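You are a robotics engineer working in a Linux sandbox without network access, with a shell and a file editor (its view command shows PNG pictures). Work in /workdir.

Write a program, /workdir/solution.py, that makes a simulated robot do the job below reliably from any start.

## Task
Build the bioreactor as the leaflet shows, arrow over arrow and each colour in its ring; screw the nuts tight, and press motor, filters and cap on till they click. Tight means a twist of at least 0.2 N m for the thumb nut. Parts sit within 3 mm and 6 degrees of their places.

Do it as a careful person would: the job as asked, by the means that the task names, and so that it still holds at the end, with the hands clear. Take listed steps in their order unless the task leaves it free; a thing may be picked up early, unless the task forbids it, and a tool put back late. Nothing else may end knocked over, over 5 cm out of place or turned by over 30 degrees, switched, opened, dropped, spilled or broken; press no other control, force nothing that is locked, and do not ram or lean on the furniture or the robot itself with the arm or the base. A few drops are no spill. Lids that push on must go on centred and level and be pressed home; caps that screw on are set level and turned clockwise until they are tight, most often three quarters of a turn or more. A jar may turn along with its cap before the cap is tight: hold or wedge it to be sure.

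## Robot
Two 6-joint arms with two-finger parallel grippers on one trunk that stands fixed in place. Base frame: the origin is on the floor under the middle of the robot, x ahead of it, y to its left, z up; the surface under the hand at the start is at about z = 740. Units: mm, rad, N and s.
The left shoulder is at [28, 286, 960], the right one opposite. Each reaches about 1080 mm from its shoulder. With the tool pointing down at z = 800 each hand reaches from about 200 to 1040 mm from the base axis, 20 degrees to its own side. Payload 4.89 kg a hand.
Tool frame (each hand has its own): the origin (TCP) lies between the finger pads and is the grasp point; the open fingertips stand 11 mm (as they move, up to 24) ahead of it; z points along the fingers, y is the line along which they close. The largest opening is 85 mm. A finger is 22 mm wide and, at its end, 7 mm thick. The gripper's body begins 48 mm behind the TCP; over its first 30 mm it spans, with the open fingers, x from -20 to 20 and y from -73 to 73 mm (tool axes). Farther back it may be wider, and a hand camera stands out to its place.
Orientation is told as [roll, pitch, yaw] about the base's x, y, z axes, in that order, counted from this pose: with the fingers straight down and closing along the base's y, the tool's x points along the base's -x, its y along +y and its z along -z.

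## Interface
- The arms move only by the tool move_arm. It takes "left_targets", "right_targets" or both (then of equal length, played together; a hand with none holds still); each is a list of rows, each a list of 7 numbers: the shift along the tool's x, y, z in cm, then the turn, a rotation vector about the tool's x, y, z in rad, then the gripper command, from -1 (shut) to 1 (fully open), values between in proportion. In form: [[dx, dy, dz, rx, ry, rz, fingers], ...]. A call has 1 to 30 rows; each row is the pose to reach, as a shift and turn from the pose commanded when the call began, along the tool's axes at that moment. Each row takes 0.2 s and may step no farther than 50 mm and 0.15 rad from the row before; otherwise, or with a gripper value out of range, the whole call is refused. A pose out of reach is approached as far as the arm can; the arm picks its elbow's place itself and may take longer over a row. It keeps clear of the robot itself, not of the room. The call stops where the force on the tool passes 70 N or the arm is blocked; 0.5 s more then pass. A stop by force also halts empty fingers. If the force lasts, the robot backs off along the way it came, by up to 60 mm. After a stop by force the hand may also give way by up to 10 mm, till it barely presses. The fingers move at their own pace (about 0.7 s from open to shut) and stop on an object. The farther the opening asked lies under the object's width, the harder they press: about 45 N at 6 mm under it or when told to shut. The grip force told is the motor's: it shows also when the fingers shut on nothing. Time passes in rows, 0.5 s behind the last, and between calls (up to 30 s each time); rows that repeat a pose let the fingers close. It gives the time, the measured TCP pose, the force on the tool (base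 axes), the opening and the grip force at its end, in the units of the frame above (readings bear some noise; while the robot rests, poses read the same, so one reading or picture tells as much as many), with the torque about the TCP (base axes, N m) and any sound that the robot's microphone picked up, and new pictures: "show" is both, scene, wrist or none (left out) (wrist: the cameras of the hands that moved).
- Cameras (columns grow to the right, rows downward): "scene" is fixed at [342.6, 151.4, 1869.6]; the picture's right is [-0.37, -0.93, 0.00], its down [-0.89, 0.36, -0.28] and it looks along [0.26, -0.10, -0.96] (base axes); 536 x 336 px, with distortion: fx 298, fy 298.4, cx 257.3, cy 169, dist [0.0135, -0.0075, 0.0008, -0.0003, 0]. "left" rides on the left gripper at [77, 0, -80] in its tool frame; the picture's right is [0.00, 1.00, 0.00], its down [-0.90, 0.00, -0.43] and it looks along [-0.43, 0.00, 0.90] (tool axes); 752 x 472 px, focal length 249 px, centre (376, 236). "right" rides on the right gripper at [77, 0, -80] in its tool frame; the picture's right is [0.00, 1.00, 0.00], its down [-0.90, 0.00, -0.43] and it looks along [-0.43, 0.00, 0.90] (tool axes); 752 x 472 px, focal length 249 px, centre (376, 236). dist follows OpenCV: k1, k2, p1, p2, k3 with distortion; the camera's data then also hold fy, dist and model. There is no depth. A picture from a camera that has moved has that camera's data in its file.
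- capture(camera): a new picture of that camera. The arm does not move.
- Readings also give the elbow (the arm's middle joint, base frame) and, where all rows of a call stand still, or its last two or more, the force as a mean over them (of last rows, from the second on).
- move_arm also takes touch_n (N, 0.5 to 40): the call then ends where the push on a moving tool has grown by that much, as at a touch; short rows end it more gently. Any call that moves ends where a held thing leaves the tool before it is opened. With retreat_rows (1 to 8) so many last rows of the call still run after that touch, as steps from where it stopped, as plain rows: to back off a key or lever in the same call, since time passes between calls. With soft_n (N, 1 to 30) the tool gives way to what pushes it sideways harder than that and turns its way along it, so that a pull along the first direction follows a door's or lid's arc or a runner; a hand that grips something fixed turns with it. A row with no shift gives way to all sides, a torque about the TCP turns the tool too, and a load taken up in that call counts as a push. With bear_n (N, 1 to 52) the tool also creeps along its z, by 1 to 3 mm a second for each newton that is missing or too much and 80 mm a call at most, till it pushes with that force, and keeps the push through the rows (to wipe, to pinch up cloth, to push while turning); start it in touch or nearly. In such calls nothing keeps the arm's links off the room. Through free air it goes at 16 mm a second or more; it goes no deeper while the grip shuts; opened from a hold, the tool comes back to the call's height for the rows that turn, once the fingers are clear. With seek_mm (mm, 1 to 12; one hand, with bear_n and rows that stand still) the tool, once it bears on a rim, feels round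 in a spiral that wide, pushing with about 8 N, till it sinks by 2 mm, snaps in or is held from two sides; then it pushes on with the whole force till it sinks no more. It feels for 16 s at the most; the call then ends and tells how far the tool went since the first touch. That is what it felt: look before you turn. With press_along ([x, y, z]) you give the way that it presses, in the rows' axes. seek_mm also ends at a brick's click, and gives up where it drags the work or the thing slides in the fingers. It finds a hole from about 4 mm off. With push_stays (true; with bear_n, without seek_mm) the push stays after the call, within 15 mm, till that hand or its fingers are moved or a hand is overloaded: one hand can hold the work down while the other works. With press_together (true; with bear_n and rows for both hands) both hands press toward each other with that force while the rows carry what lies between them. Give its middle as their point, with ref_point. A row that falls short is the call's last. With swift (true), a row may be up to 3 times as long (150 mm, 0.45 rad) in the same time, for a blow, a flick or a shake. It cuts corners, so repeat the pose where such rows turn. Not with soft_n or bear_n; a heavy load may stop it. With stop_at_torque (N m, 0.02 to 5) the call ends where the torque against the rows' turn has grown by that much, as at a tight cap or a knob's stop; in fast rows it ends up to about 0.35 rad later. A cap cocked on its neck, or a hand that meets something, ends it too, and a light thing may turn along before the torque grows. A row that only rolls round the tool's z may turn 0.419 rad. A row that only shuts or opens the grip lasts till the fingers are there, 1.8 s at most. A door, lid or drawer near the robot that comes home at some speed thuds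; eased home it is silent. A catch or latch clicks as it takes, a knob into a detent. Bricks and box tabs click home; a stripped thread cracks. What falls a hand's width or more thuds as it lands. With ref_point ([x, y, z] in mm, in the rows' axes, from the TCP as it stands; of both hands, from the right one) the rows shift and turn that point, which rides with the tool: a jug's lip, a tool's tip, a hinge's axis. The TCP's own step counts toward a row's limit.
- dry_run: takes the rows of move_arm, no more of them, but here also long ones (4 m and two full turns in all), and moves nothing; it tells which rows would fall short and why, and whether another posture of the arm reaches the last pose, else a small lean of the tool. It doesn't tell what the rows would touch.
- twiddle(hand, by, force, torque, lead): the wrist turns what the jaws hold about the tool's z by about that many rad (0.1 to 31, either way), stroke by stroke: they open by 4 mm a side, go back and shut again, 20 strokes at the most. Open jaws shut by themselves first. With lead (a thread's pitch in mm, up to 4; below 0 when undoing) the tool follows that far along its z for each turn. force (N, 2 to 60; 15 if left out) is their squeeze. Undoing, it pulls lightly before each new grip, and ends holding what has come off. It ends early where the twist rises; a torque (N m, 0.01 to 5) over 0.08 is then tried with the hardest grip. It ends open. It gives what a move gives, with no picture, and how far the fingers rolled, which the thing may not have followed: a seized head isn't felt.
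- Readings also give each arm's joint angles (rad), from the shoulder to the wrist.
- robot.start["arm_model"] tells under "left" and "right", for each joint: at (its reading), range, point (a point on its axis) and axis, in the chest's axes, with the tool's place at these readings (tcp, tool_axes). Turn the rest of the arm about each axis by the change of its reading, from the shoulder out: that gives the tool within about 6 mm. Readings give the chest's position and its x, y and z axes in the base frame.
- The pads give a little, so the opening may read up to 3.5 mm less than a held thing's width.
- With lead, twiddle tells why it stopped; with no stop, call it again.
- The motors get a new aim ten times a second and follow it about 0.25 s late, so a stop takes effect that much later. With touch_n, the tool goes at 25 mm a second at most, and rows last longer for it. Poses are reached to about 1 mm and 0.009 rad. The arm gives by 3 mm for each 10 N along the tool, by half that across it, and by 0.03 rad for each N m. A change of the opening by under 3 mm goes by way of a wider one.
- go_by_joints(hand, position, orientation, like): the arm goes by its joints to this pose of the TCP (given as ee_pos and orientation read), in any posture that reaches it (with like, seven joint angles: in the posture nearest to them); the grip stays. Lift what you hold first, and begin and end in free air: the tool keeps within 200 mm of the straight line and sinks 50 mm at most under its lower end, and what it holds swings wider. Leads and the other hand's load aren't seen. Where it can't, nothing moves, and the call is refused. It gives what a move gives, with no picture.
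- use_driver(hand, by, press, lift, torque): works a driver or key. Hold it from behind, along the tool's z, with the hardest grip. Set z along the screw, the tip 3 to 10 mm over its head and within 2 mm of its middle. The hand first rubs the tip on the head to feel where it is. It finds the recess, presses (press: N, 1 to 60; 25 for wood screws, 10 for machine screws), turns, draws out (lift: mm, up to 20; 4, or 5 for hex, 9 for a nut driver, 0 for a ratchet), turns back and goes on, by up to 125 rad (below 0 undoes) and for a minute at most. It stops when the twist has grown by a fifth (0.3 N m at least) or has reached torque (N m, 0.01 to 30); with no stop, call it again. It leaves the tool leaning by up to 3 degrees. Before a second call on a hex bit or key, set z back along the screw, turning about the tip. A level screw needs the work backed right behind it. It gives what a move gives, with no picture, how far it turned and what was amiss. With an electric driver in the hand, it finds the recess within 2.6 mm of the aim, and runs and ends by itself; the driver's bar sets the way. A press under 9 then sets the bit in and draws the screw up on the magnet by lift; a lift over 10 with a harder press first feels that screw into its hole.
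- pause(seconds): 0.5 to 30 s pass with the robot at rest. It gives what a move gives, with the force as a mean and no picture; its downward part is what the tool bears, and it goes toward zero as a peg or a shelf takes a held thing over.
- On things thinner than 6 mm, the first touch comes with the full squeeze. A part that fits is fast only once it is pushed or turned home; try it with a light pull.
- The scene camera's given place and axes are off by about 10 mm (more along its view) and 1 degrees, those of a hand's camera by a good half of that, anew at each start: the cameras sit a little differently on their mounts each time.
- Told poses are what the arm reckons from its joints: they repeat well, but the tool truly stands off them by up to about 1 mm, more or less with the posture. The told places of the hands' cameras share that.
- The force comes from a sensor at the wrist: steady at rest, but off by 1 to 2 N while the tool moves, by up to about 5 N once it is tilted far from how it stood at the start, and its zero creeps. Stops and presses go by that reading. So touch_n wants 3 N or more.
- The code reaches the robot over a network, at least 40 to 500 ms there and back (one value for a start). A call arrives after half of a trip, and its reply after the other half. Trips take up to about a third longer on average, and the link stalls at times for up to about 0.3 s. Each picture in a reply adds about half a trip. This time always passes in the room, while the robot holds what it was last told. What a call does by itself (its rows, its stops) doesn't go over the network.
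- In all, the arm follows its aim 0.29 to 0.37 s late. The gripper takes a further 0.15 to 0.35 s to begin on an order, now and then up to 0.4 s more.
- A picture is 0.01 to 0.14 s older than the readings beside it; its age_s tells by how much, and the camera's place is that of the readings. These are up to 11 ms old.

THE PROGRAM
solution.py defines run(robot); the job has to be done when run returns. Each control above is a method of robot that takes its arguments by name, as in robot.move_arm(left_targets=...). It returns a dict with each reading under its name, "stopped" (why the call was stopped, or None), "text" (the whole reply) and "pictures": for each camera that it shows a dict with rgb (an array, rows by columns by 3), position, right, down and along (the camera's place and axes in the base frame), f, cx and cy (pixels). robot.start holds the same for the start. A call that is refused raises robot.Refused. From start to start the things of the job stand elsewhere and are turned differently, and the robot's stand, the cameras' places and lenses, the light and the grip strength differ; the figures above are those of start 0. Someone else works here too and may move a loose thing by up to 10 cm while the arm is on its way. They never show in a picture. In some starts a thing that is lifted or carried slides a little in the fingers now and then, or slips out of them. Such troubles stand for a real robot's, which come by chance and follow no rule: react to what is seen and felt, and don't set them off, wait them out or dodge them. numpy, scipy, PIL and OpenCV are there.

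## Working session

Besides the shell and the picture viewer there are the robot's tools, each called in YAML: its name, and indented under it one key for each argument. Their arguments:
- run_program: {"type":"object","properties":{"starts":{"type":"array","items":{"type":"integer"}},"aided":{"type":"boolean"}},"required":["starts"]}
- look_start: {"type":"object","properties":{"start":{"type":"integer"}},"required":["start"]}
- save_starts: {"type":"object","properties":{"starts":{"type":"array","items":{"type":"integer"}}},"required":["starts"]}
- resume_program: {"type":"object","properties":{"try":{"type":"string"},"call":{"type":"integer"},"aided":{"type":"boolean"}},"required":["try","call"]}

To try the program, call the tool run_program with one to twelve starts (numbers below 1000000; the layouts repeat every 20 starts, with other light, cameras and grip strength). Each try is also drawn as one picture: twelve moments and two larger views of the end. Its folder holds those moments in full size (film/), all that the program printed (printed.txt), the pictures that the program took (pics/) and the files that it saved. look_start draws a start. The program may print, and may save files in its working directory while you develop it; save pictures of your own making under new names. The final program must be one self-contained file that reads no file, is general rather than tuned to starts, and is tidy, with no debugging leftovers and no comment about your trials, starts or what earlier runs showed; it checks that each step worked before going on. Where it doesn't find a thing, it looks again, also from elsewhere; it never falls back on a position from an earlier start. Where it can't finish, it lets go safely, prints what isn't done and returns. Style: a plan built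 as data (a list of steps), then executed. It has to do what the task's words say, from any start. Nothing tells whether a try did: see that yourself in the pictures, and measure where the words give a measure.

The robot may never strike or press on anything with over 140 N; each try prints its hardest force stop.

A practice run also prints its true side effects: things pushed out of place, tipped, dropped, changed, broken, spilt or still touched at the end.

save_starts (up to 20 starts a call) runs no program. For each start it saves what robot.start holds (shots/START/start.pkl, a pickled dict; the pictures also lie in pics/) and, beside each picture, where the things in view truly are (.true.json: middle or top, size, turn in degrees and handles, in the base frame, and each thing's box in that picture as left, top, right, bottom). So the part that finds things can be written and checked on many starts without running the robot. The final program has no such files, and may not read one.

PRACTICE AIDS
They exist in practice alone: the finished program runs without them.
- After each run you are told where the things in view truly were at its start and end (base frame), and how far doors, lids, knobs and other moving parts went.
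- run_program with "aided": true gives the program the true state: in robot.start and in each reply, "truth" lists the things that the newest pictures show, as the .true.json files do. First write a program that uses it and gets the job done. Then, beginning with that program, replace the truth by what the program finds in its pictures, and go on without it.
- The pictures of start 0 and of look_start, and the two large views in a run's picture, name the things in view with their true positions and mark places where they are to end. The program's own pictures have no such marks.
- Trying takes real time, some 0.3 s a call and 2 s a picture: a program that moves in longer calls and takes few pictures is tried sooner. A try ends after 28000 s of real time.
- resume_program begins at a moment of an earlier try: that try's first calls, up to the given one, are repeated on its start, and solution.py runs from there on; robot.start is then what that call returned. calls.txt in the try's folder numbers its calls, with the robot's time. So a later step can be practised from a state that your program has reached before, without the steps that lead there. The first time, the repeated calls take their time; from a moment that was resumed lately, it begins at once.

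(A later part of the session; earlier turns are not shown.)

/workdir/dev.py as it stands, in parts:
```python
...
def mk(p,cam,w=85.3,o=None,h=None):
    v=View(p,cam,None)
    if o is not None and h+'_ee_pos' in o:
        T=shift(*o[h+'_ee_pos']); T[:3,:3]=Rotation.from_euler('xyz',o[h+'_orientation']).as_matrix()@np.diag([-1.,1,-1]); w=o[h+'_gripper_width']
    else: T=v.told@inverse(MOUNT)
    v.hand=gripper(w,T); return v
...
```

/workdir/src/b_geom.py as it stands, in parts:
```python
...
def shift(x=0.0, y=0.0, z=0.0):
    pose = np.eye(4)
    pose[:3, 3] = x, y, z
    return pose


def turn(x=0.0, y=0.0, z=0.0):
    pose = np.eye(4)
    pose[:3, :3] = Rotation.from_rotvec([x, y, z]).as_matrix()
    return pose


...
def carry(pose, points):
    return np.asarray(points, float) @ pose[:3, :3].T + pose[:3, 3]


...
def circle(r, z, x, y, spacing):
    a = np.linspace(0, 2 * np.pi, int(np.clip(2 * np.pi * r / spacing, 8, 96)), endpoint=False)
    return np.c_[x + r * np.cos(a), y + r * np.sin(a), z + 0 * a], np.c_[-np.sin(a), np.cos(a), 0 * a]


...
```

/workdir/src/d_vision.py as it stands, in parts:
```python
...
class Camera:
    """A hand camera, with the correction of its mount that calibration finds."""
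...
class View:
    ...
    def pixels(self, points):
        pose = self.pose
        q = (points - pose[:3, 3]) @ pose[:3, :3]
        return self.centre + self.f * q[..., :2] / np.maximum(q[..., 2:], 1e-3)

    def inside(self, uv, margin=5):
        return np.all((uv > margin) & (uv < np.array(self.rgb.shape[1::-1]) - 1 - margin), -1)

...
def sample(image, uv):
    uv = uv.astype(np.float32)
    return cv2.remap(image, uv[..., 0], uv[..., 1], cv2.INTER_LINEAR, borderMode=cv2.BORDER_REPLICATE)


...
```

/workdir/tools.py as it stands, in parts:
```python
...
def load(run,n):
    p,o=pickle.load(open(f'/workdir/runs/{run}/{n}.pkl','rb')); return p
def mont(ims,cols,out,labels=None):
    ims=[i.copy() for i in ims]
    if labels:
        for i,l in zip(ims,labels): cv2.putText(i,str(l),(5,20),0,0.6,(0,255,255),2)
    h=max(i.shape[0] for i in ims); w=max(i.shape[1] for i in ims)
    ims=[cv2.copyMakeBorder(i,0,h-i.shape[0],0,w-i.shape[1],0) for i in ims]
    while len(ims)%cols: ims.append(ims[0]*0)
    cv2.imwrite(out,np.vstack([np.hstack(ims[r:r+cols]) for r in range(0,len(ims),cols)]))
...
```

View /workdir/runs/008_start0/film.png

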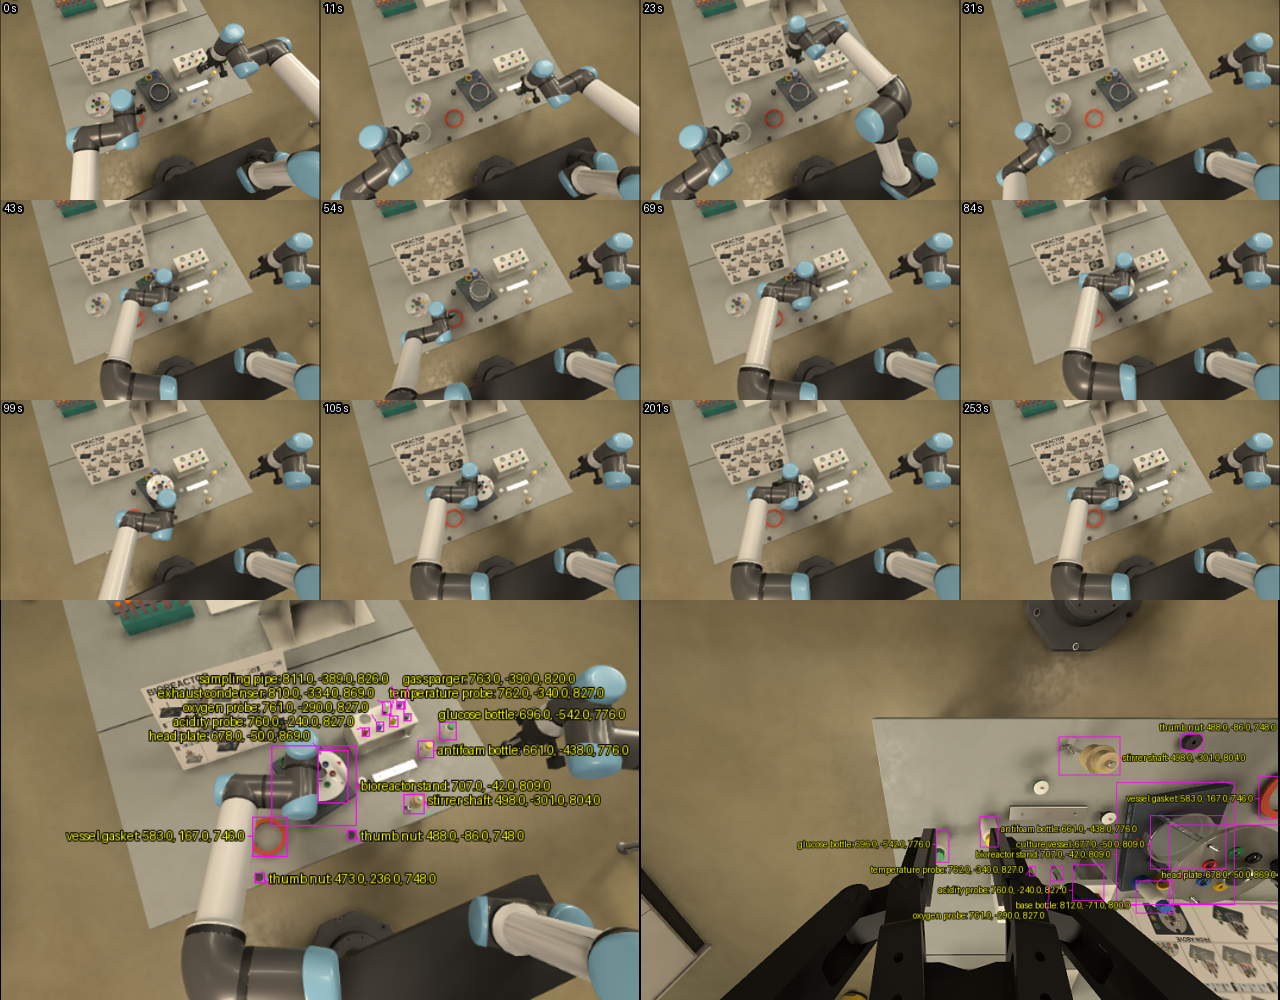

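```bash
cd /workdir; cut -c1-420 runs/008_start0/calls.log | tail -50; ls runs/008_start0/pics runs/008_start0/film; ls start0/pics shots/0
```

```text
#20 capture left {'camera': 'left'}
#21 move_arm left {'touch_n': 5} n=6 last=[0.0, 0.0, 0.9, -0.0, -0.0, 0.0, -1.0] -> t=42.8 p=[625.9, -32.5, 878.7] o=[-0.005, 0.003, 1.26] F=[1.2, 1.5, -0.4] T=[-0.08, -0.19, 0.11] w=11.1 g=44.9
#22 move_arm left {'touch_n': 6} n=9 last=[0.0, 0.0, 1.7, -0.0, -0.0, 0.0, -1.0] -> t=45.6 p=[625.3, -33.1, 863.5] o=[-0.014, 0.004, 1.26] F=[-0.7, 0.3, -0.6] T=[-0.1, -0.22, -0.01] w=11.1 g=44.6 STOP=stopped in row 9 (left hand): the force on the tool changed by as much as was asked; the commanded pose now lies on the row's line, as far along as the tool got ["stopped in row 9 (left hand): the force on the tool chan
   >> left [ 0.24 -0.22  0.35]
#23 move_arm left {} n=1 last=[0.0, 0.0, 0.0, -0.0, -0.0, 0.0, -0.576] -> t=47.4 p=[625.5, -33.3, 862.9] o=[0.0, 0.004, 1.26] F=[0.3, 0.7, -0.2] T=[-0.09, 0.06, 0.01] w=17.6 g=0.1
#24 move_arm left {} n=6 last=[0.059, -0.205, -14.648, 0.0, -0.0, 0.0, -0.576] -> t=49.3 p=[626.8, -33.8, 1010.0] o=[0.0, 0.004, 1.26] F=[0.3, -0.3, -0.1] T=[0.05, 0.03, -0.03] w=17.6 g=0.0
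#25 capture left {'camera': 'left'}
#26 move_arm left {} n=19 last=[-22.866, 12.034, 20.983, -0.015, 0.005, 1.26, -0.318] -> t=54.3 p=[582.8, 220.1, 799.8] o=[0.007, 0.011, 0.0] F=[-0.1, 0.8, -0.2] T=[-0.11, 0.0, 0.0] w=28.9 g=0.1
#27 move_arm left {} n=3 last=[0.0, 0.0, 2.5, 0.0, 0.0, 0.0, -0.318] -> t=55.6 p=[582.8, 220.2, 774.8] o=[0.007, 0.011, 0.0] F=[-0.4, 0.9, 0.1] T=[-0.13, -0.07, -0.01] w=28.9 g=0.1
#28 move_arm left {} n=1 last=[0.0, 0.0, 0.0, 0.0, 0.0, 0.0, -1.0] -> t=57.1 p=[582.8, 220.1, 775.3] o=[0.007, 0.011, 0.0] F=[0.5, -0.5, 1.6] T=[-0.04, 0.06, 0.01] w=0.0 g=34.8
#29 move_arm left {} n=9 last=[-0.0, 0.0, -16.741, 0.0, -0.0, 0.0, -1.0] -> t=58.2 p=[582.6, 220.5, 780.3] o=[0.007, 0.012, 0.0] F=[-0.4, 0.9, -0.1] T=[-0.14, -0.05, 0.0] w=0.0 g=36.5 STOP=stopped in row 3 (left hand): the held thing left the tool; the commanded pose is now the measured one ['stopped in row 3 (left hand): the held thing left the tool; the commanded pose is now the measured one']
#30 capture left {'camera': 'left'}
#31 move_arm left {} n=16 last=[-4.35, -25.336, -11.36, 0.014, -0.006, -1.258, -1.0] -> t=62.2 p=[627.5, -33.8, 892.0] o=[0.0, 0.004, 1.26] F=[0.4, 0.4, 0.0] T=[-0.05, 0.06, 0.02] w=0.0 g=36.1
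#32 capture left {'camera': 'left'}
#33 move_arm left {'touch_n': 5} n=6 last=[0.0, 0.0, 0.9, -0.0, -0.0, 0.0, -1.0] -> t=64.3 p=[627.5, -33.8, 882.8] o=[0.002, 0.002, 1.26] F=[0.2, 0.2, 0.2] T=[-0.03, 0.02, 0.0] w=0.0 g=36.4
#34 move_arm left {'touch_n': 6} n=3 last=[-0.0, 0.0, 0.6, -0.0, -0.0, 0.0, -1.0] -> t=65.6 p=[627.8, -33.9, 877.7] o=[0.0, 0.002, 1.26] F=[-0.5, -0.1, 1.8] T=[0.03, -0.07, 0.02] w=0.0 g=36.2
   >> left [ 0.36 -0.25 -1.89]
#35 move_arm left {} n=1 last=[-0.0, 0.0, 0.0, -0.0, -0.0, 0.0, -0.459] -> t=67.1 p=[627.7, -34.0, 876.7] o=[0.0, 0.002, 1.26] F=[-0.2, 0.5, -0.3] T=[-0.06, -0.02, -0.01] w=22.7 g=0.1
#36 move_arm left {} n=4 last=[-0.0, 0.0, -6.341, 0.0, -0.0, 0.0, -0.459] -> t=68.6 p=[627.3, -33.6, 940.1] o=[0.0, 0.002, 1.26] F=[-0.5, 0.0, 0.0] T=[-0.01, -0.08, -0.01] w=22.7 g=0.0
#37 capture left {'camera': 'left'}
#38 move_arm left {} n=19 last=[-40.753, -0.799, 13.897, 0.0, 0.0, 1.193, 0.365] -> t=73.2 p=[760.3, 351.1, 801.7] o=[0.004, -0.002, 0.067] F=[0.1, -0.2, -0.4] T=[0.02, 0.01, 0.01] w=58.1 g=0.1
#39 move_arm left {} n=3 last=[0.0, 0.0, 2.5, -0.0, -0.0, -0.0, 0.365] -> t=74.5 p=[760.3, 351.1, 776.6] o=[0.002, -0.002, 0.067] F=[-0.9, -0.3, 0.8] T=[0.03, -0.12, 0.0] w=58.1 g=0.1
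#40 move_arm left {} n=1 last=[0.0, 0.0, 0.0, -0.0, -0.0, -0.0, -1.0] -> t=76.7 p=[760.3, 351.3, 776.9] o=[0.002, -0.002, 0.065] F=[0.1, -0.9, 0.2] T=[0.25, 0.09, -0.01] w=44.0 g=44.8
#41 move_arm left {} n=9 last=[0.0, 0.0, -17.397, -0.0, -0.0, -0.0, -1.0] -> t=79.2 p=[760.1, 351.5, 950.6] o=[0.004, -0.002, 0.067] F=[-0.2, 0.2, -5.6] T=[-0.04, -0.05, -0.05] w=44.0 g=44.4
#42 capture left {'camera': 'left'}
#43 move_arm left {} n=18 last=[10.706, -39.596, 3.197, -0.0, -0.0, -1.717, -1.0] -> t=83.7 p=[679.3, -51.1, 918.2] o=[-0.002, 0.0, 1.778] F=[-0.6, 0.0, -4.2] T=[0.01, -0.08, 0.0] w=44.0 g=44.3
#44 capture left {'camera': 'left'}
#45 move_arm left {'touch_n': 5} n=6 last=[0.0, 0.0, 0.9, 0.0, 0.0, 0.0, -1.0] -> t=85.6 p=[679.3, -51.2, 913.7] o=[-0.004, -0.002, 1.778] F=[-1.2, 0.7, -1.9] T=[-0.07, -0.14, 0.01] w=44.0 g=44.2 STOP=stopped in row 6 (left hand): the force on the tool changed by as much as was asked; the commanded pose now lies on the row's line, as far along as the tool got ["stopped in row 6 (left hand): the force on the tool chan
   >> left [ 0.   -0.8  20.67]
#46 move_arm left {} n=1 last=[0.0, 0.0, 0.0, 0.0, -0.0, 0.0, 0.224] -> t=86.9 p=[679.3, -51.3, 913.7] o=[-0.004, 0.0, 1.778] F=[-1.1, 0.3, 0.9] T=[-0.06, -0.16, 0.0] w=52.4 g=0.0
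#47 move_arm left {} n=3 last=[-0.007, -0.015, -3.63, -0.0, -0.0, 0.0, 0.224] -> t=88.3 p=[679.1, -51.2, 949.9] o=[-0.004, -0.002, 1.778] F=[0.0, 0.1, -0.4] T=[-0.01, 0.0, -0.02] w=52.4 g=0.2
#48 capture left {'camera': 'left'}
#49 move_arm left {} n=22 last=[-9.466, 15.488, 15.457, -0.001, 0.005, 1.778, -0.035] -> t=93.9 p=[508.4, 9.5, 795.9] o=[-0.003, 0.003, 0.003] F=[0.2, 0.6, 0.5] T=[-0.1, 0.02, 0.0] w=41.6 g=0.0
#50 move_arm left {} n=3 last=[0.0, 0.0, 2.5, 0.0, 0.0, 0.0, -0.035] -> t=95.2 p=[508.3, 9.5, 769.9] o=[-0.003, 0.003, 0.003] F=[-0.1, -0.1, 0.3] T=[0.01, -0.01, 0.0] w=41.6 g=0.0
#51 move_arm left {} n=1 last=[0.0, 0.0, 0.0, 0.0, 0.0, 0.0, -1.0] -> t=96.5 p=[508.3, 9.5, 770.3] o=[-0.003, 0.003, 0.003] F=[0.3, 0.8, 0.4] T=[-0.12, 0.05, 0.01] w=26.7 g=44.3
#52 move_arm left {} n=10 last=[-0.0, 0.0, -18.0, 0.0, 0.0, 0.0, -1.0] -> t=99.2 p=[508.4, 9.5, 950.5] o=[-0.003, 0.003, 0.003] F=[0.1, -0.3, -1.0] T=[0.04, 0.01, -0.02] w=26.7 g=44.8
#53 move_arm left {} n=9 last=[-15.541, 1.0, 3.8, 0.0, 0.0, 0.0, -1.0] -> t=101.8 p=[663.7, 20.5, 912.3] o=[-0.003, 0.003, 0.003] F=[-0.5, 0.1, -0.1] T=[-0.03, -0.07, 0.01] w=26.7 g=45.3
#54 capture left {'camera': 'left'}
#55 move_arm left {'touch_n': 4} n=18 last=[0.0, 0.0, 1.8, 0.0, 0.0, 0.0, -1.0] -> t=105.0 p=[663.3, 20.7, 901.1] o=[-0.002, 0.003, 0.003] F=[0.1, 0.3, 1.1] T=[-0.04, 0.05, 0.02] w=26.7 g=44.9 STOP=stopped in row 13 (left hand): the force on the tool changed by as much as was asked; the commanded pose now lies on the row's line, as far along as the tool got ["stopped in row 13 (left hand): the force on the tool chang
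   >> [-0.91  0.7   6.1 ]
#56 capture left {'camera': 'left'}
#57 twiddle left {'hand': 'left', 'by': 12, 'force': 15, 'torque': 0.3, 'lead': 1.0} -> t=148.4 p=[663.4, 20.4, 899.4] o=[-0.007, 0.0, -2.569] F=[-1.2, 0.0, -0.1] T=[0.01, -0.17, -0.01] w=40.5 g=0.1 STOP=None ['fingers rolled: 12.008', 'strokes: 5']
   >> [-0.81  0.4   4.4 ]
#58 capture left {'camera': 'left'}
#59 twiddle left {'hand': 'left', 'by': 12, 'force': 15, 'torque': 0.3, 'lead': 1.0} -> t=200.8 p=[663.3, 20.3, 898.7] o=[0.007, 0.007, -2.002] F=[-0.1, -0.4, -0.4] T=[0.06, 0.0, -0.01] w=40.5 g=0.0 STOP=None ['fingers rolled: 12.008', 'strokes: 5']
   >> [-0.91  0.3   3.7 ]
#60 capture left {'camera': 'left'}
#61 twiddle left {'hand': 'left', 'by': 12, 'force': 15, 'torque': 0.3, 'lead': 1.0} -> t=252.5 p=[662.9, 20.0, 897.3] o=[0.019, 0.005, -1.435] F=[0.1, 0.1, 0.4] T=[-0.01, 0.02, -0.01] w=40.0 g=0.0 STOP=None ['fingers rolled: 12.008', 'strokes: 5']
   >> [-1.31 -0.    2.3 ]
#62 capture left {'camera': 'left'}
runs/008_start0/film:
00_0s.png
01_11s.png
02_23s.png
03_31s.png
04_43s.png
05_54s.png
06_69s.png
07_84s.png
08_99s.png
09_105s.png
10_201s.png
11_253s.png

runs/008_start0/pics:
000_left.json
000_left.png
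000_right.json
000_right.png
000_scene.json
000_scene.png
009_right.json
009_right.png
016_right.json
016_right.png
024_left.json
024_left.png
026_left.json
026_left.png
033_left.json
033_left.png
039_left.json
039_left.png
042_left.json
042_left.png
048_left.json
048_left.png
054_left.json
054_left.png
057_left.json
057_left.png
061_left.json
061_left.png
069_left.json
069_left.png
072_left.json
072_left.png
075_left.json
075_left.png
078_left.json
078_left.png
081_left.json
081_left.png
shots/0:
pics
start.pkl

start0/pics:
000_left.json
000_left.png
000_right.json
000_right.png
000_scene.json
000_scene.png
```

```bash
cd /workdir; python3 -c "
import cv2,glob,tools as T
fs=['016_right','024_left','026_left','039_left','048_left','054_left','057_left','061_left','069_left','072_left','075_left','081_left']
ims=[cv2.imread('runs/008_start0/pics/'+f+'.png')[20:400,126:626] for f in fs]
T.mont(ims,3,'tmp/m.png',fs)
"
```

```text
(no output)
```

View /workdir/tmp/m.png

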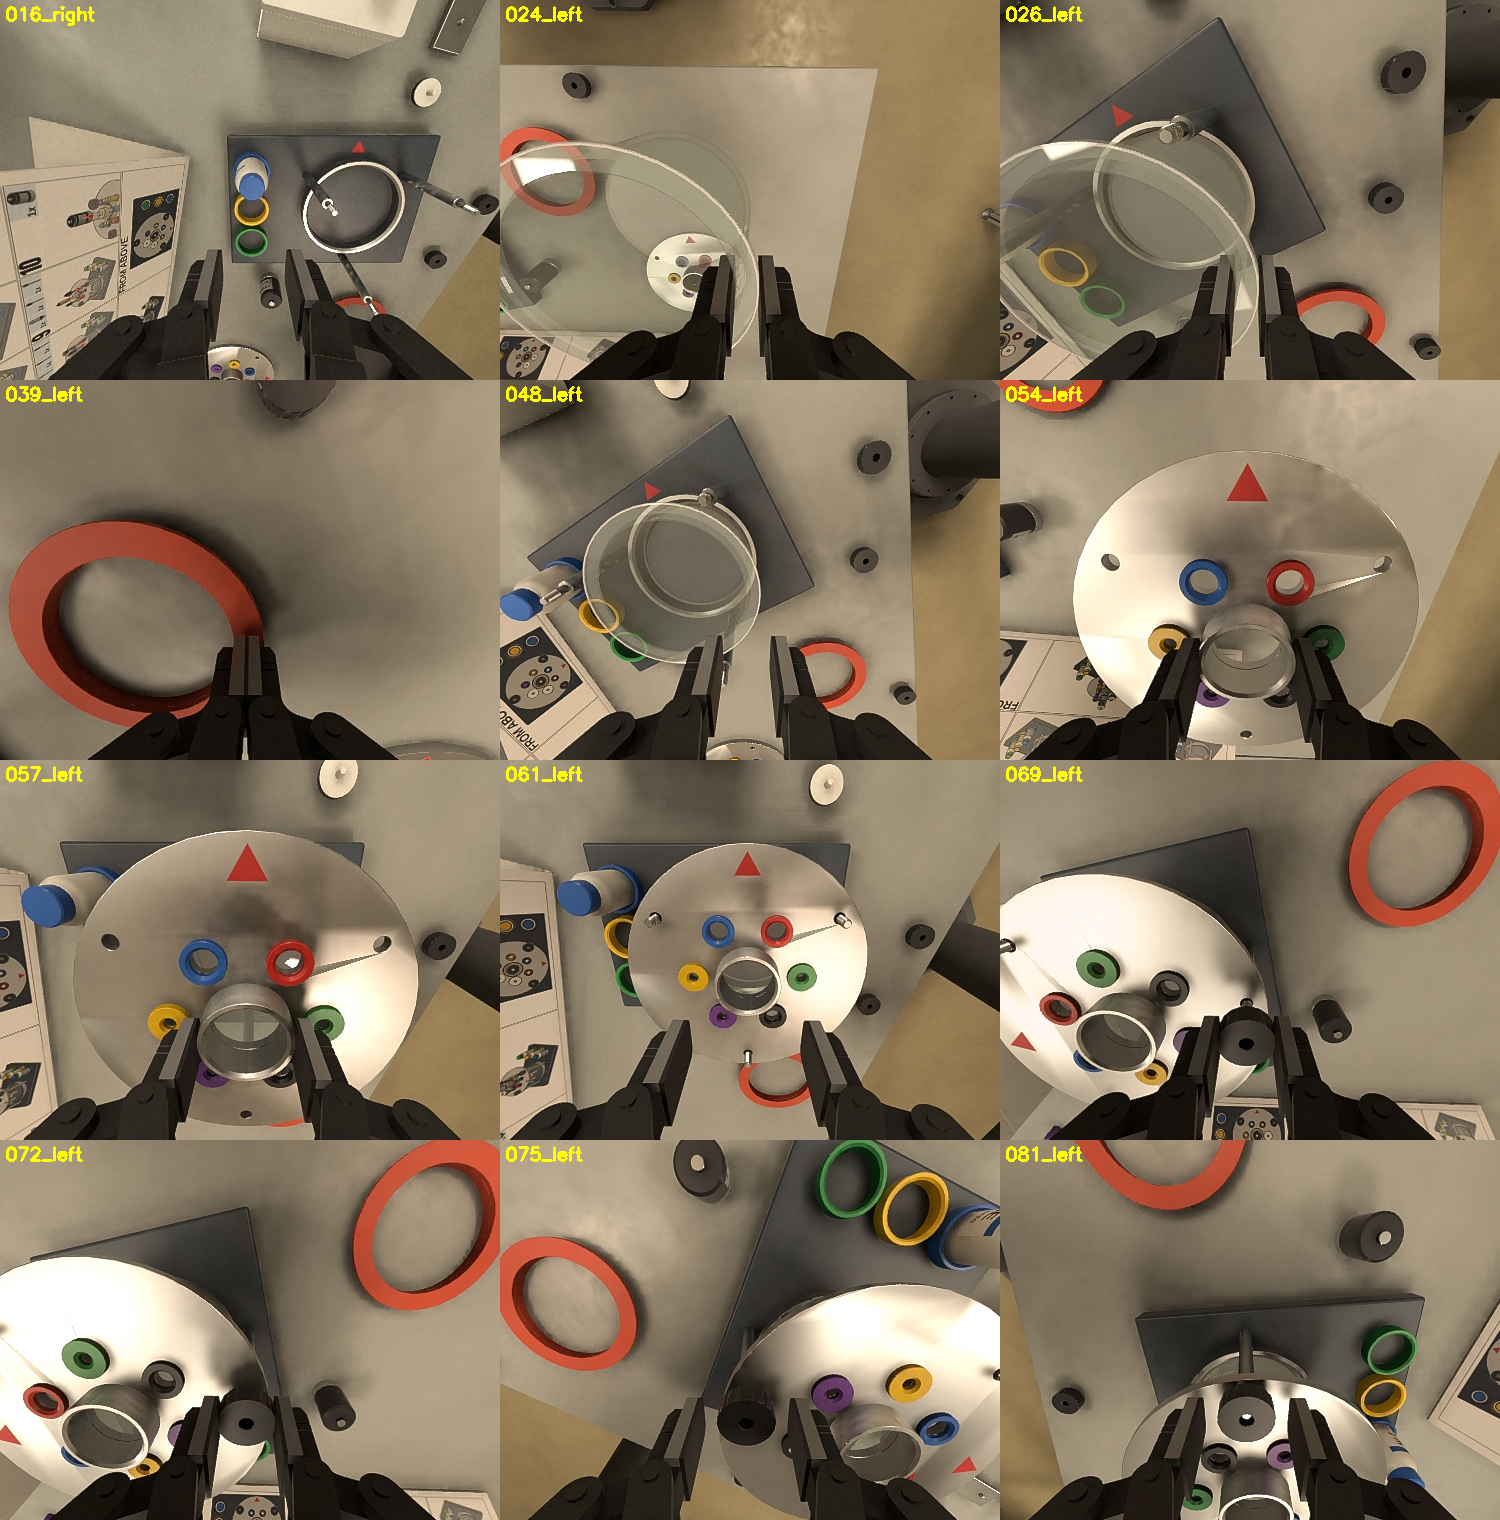

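```bash
cd /workdir; cat runs/008_start0/printed.txt | cut -c1-1500; tail -12 runs/008_start0/calls.txt | cut -c1-250; python3 -c "
import cv2,glob,tools as T
fs=['069_left','072_left','075_left','078_left','081_left']
ims=[cv2.resize(cv2.imread('runs/008_start0/pics/'+f+'.png')[220:350,310:440],None,fx=4,fy=4,interpolation=cv2.INTER_CUBIC) for f in fs]
import numpy as np
ims=[(255*(i/255.)**0.6).astype(np.uint8) for i in ims]
T.mont(ims,3,'tmp/m.png',fs)
"; cat shots/0/pics/*scene.true.json | head -c 3000
```

```text
51 96.5 s move_arm
52 99.2 s move_arm
53 101.8 s move_arm
54 101.8 s capture
55 105.0 s move_arm
56 105.1 s capture
57 148.4 s twiddle
58 148.5 s capture
59 200.8 s twiddle
60 200.9 s capture
61 252.5 s twiddle
62 252.6 s capture
{"time_s": 0.0, "things": [{"name": "bioreactor stand", "centre": [707.0, -42.0, 809.0], "size": [250.0, 180.0, 137.0], "yaw": 12.0, "tilt": 0, "foot_top_z": [740.0, 877.0], "box": [227, 116, 298, 189]}, {"name": "base bottle", "centre": [532.0, -232.0, 776.0], "size": [33.0, 33.0, 73.0], "yaw": 20.0, "tilt": 0, "foot_top_z": [740.0, 813.0], "box": [319, 166, 330, 178]}, {"name": "antifoam bottle", "centre": [661.0, -438.0, 776.0], "size": [33.0, 33.0, 73.0], "yaw": 104.0, "tilt": 0, "foot_top_z": [740.0, 813.0], "box": [350, 118, 363, 132]}, {"name": "glucose bottle", "centre": [696.0, -542.0, 776.0], "size": [33.0, 33.0, 73.0], "yaw": 49.0, "tilt": 0, "foot_top_z": [740.0, 813.0], "box": [368, 102, 382, 116]}, {"name": "culture vessel", "centre": [558.0, 380.0, 785.0], "size": [124.0, 124.0, 90.0], "yaw": 147.0, "tilt": 0, "foot_top_z": [740.0, 830.0]}, {"name": "vessel gasket", "centre": [582.0, 165.0, 746.0], "size": [124.0, 124.0, 12.0], "yaw": -102.0, "tilt": 0, "foot_top_z": [740.0, 752.0], "box": [229, 191, 241, 214]}, {"name":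 "head plate", "centre": [759.0, 352.0, 753.0], "size": [168.0, 168.0, 25.0], "yaw": -86.0, "tilt": 0, "foot_top_z": [740.0, 765.0], "box": [142, 155, 186, 197]}, {"name": "acidity probe", "centre": [760.0, -240.0, 827.0], "size": [16.0, 16.0, 119.0], "yaw": -89.0, "tilt": 0, "foot_top_z": [768.0, 887.0], "box": [303, 107, 309, 114]}, {"name": "oxygen probe", "centre": [761.0, -290.0, 827.0], "size": [16.0, 16.0, 119.0], "yaw": -89.0, "tilt": 0, "foot_top_z": [768.0, 887.0], "box": [315, 102, 321, 110]}, {"name": "temperature probe", "centre": [762.0, -340.0, 827.0], "size": [16.0, 16.0, 119.0], "yaw": -89.0, "tilt": 0, "foot_top_z": [768.0, 887.0], "box": [326, 97, 333, 106]}, {"name": "gas sparger", "centre": [763.0, -390.0, 820.0], "size": [16.0, 16.0, 113.0], "yaw": -89.0, "tilt": 0, "foot_top_z": [764.0, 877.0], "box": [338, 95, 344, 101]}, {"name": "sampling pipe", "centre": [811.0, -389.0, 826.0], "size": [16.0, 16.0, 101.0], "yaw": -89.0, "tilt": 0, "foot_top_z": [776.0, 877.0], "box": [332, 85, 338, 91]}, {"name": "exhaust condenser", "centre": [810.0, -334.0, 869.0], "size": [20.0, 20.0, 75.0], "yaw": -89.0, "tilt": 0, "foot_top_z": [832.0, 907.0], "box": [320, 85, 327, 96]}, {"name": "stirrer shaft", "centre": [498.0, -301.0, 804.0], "size": [41.0, 41.0, 128.0], "yaw": 167.0, "tilt": 0, "foot_top_z": [740.0, 868.0], "box": [338, 163, 355, 179]}, {"name": "thumb nut", "centre": [473.0, 236.0, 748.0], "size": [27.0, 27.0, 16.0], "yaw": 176.0, "tilt": 0, "foot_top_z": [740.0, 756.0]}, {"name": "thumb nut", "centre": [488.0, -86.0, 748.0], "size": [27.0, 27.0, 16.0], "yaw": -98.0, "tilt": 0, "foot_top_z": [740.0, 756.0], "box": [291, 193, 298, 201]}]}
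```

View /workdir/tmp/m.png

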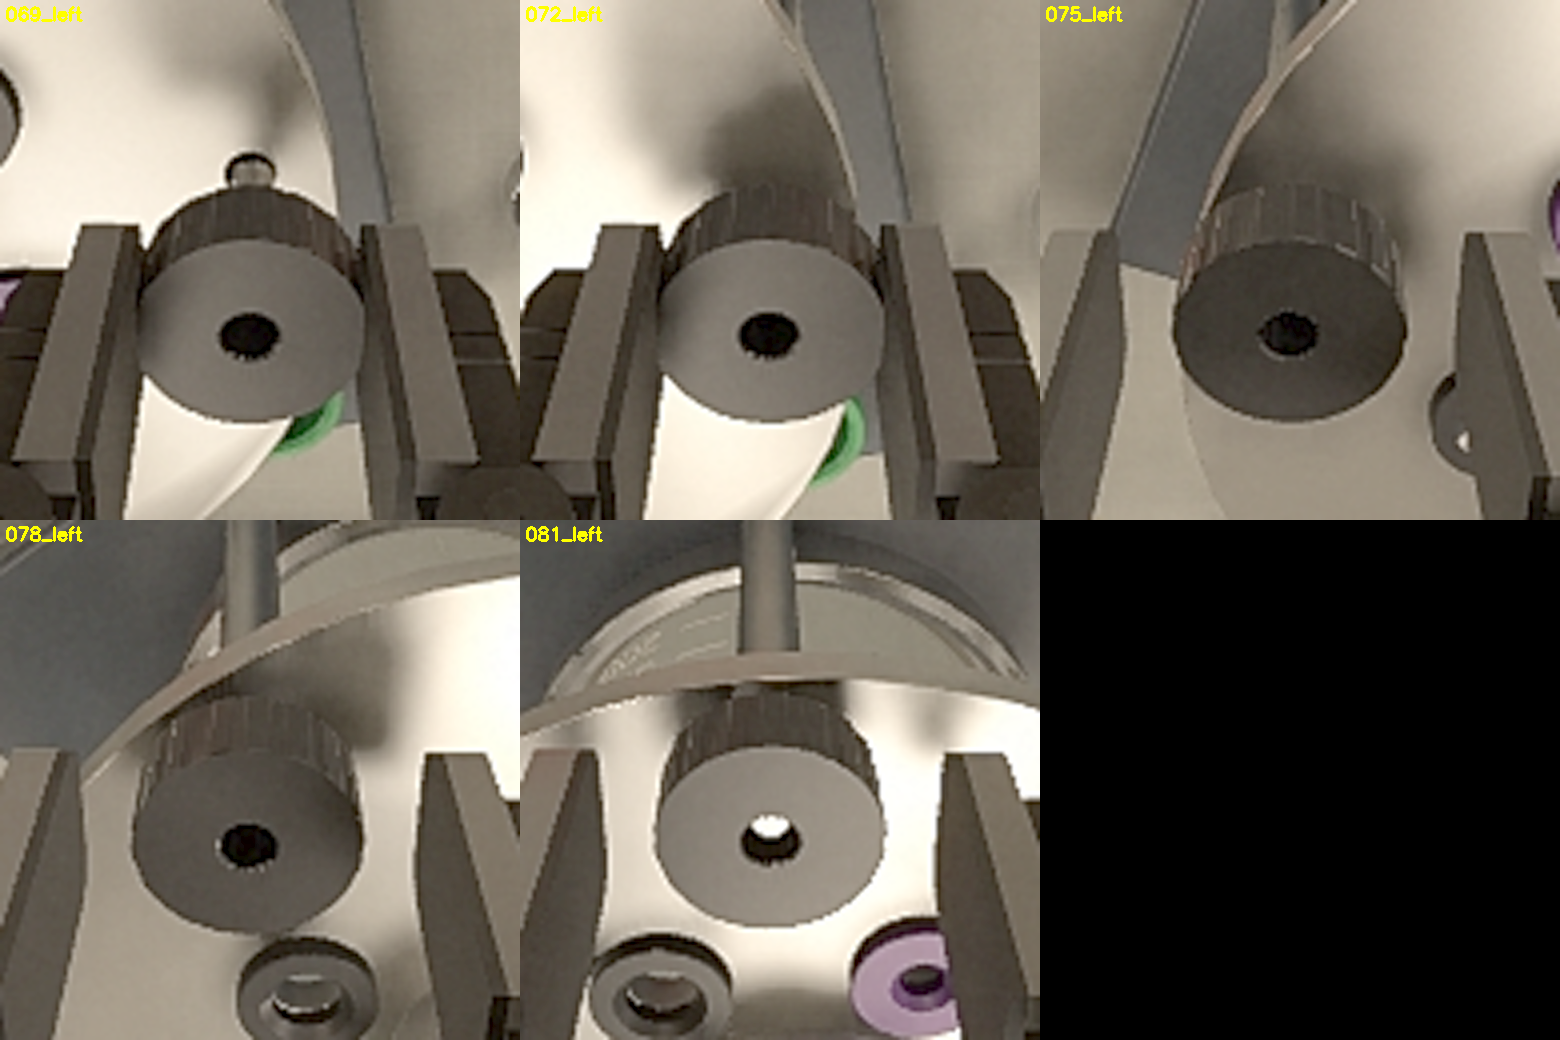

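```bash
cd /workdir; python3 -c "
import cv2,pickle,tools as T
S=pickle.load(open('runs/006_start3/survey.pkl','rb'))
ims=[cv2.resize(p['rgb'][:,:,::-1],None,fx=0.66,fy=0.66,interpolation=cv2.INTER_AREA) for h,p,o in S]
print([ (h,p['position']) for h,p,o in S]); print(S[3][2].keys())
T.mont(ims[1:],3,'tmp/m.png',[h for h,p,o in S][1:])
"
```

```text
[('left', array([ 473.2,  103.6, 1215.8])), ('right', array([ 524.6, -311.1, 1190.1])), ('left', array([ 443.8,  466.1, 1120.5])), ('right', array([ 442.7, -169.4, 1120.1])), ('left', array([ 687.7,  445. , 1141.1])), ('right', array([ 766.6, -265.1, 1140.8])), ('right', array([ 915.8, -418.3, 1110.2])), ('left', array([ 769.2,  245.7, 1140.3])), ('right', array([ 712.2, -430. , 1120. ])), ('left', array([ 442.6,  148.9, 1121.1])), ('right', array([ 445. , -459.2, 1120. ])), ('left', array([ 599.3,  221.9, 1120.5])), ('right', array([ 620. , -202.4, 1120.2]))]
dict_keys(['right_ee_pos', 'right_orientation', 'right_force', 'right_mean force', 'right_torque', 'right_gripper_width', 'right_grip_force', 'right_joint angles', 'right_elbow', "right joints allow a turn about the tool's z of"])
```

View /workdir/tmp/m.png

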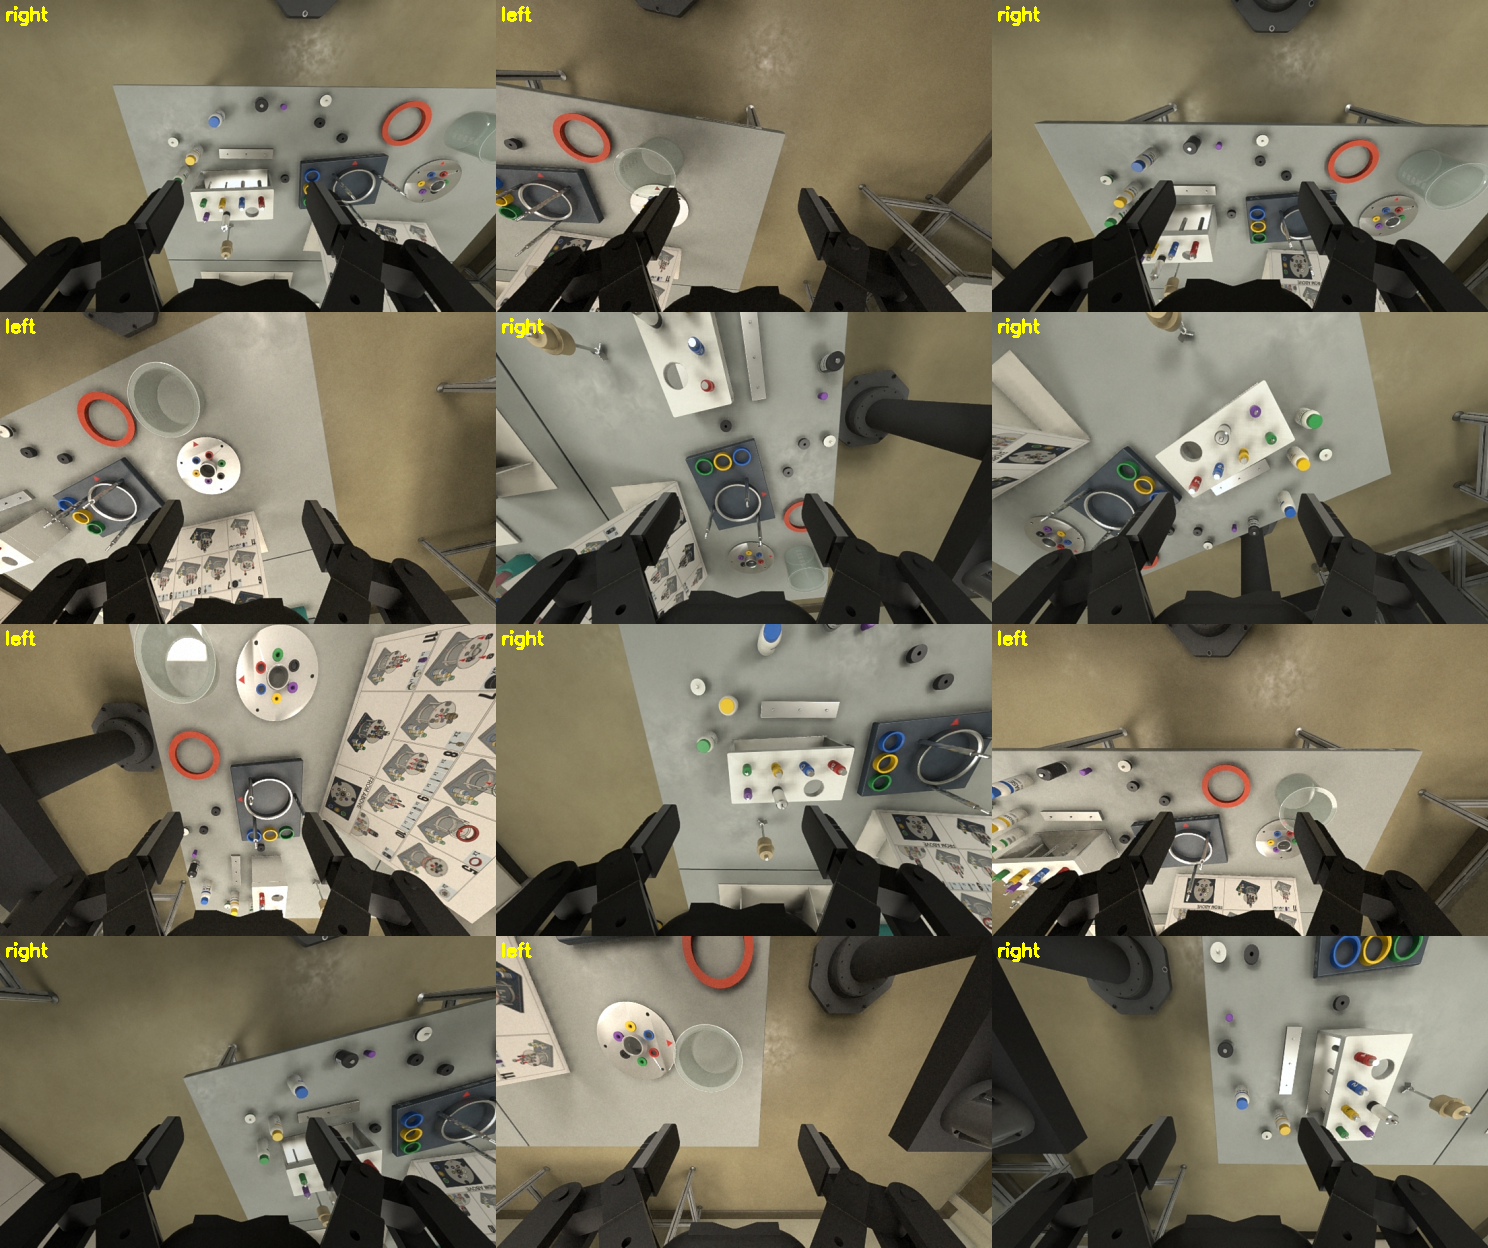

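```bash
cd /workdir; cat > tmp/t1.py <<'EOF'
exec(open('/workdir/dev.py').read())
import time,json
def survey(n,run='006'):
    S=pickle.load(open(f'/workdir/runs/{run}_start{n}/survey.pkl','rb'))
    cams={'left':Camera(),'right':Camera()}
    return [mk(p,cams[h],o=o,h=h) for h,p,o in S],cams
def truth(n):
    return json.load(open(glob.glob(f'/workdir/shots/{n}/pics/*scene.true.json')[0]))['things']
EOF
cat > tmp/t2.py <<'EOF'
exec(open('/workdir/tmp/t1.py').read())
V,cams=survey(0)
cams['left'].mount=shift(0.86,-2.51,5.77)@turn(-.00791,.00675,-.00655)
cams['right'].mount=shift(-2.28,1.1,-3.0)@turn(.0042,.0044,.0063)
P=shift(893.5,143,752.5)@turn(z=np.radians(-2.3))@turn(y=np.radians(30))
ims=[]
for v in V:
    a,b=np.meshgrid(np.arange(240,-240,-0.8),np.arange(320,-30,-0.8))
    X=carry(P,np.c_[0*a.ravel(),a.ravel(),b.ravel()])
    uv=v.pixels(X).reshape(*a.shape,2)
    if v.inside(uv).mean()>0.3:
        im=sample(v.rgb[:,:,::-1].copy(),uv); im[~v.inside(uv)]=0
        for y in range(-200,201,50):
            for z in range(0,301,50): cv2.circle(im,(int((240-y)/0.8),int((320-z)/0.8)),2,(255,0,255),-1)
        ims.append(im)
TL.mont(ims,3,'tmp/m.png')
EOF
python3 tmp/t2.py
```

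```text
(no output)
```

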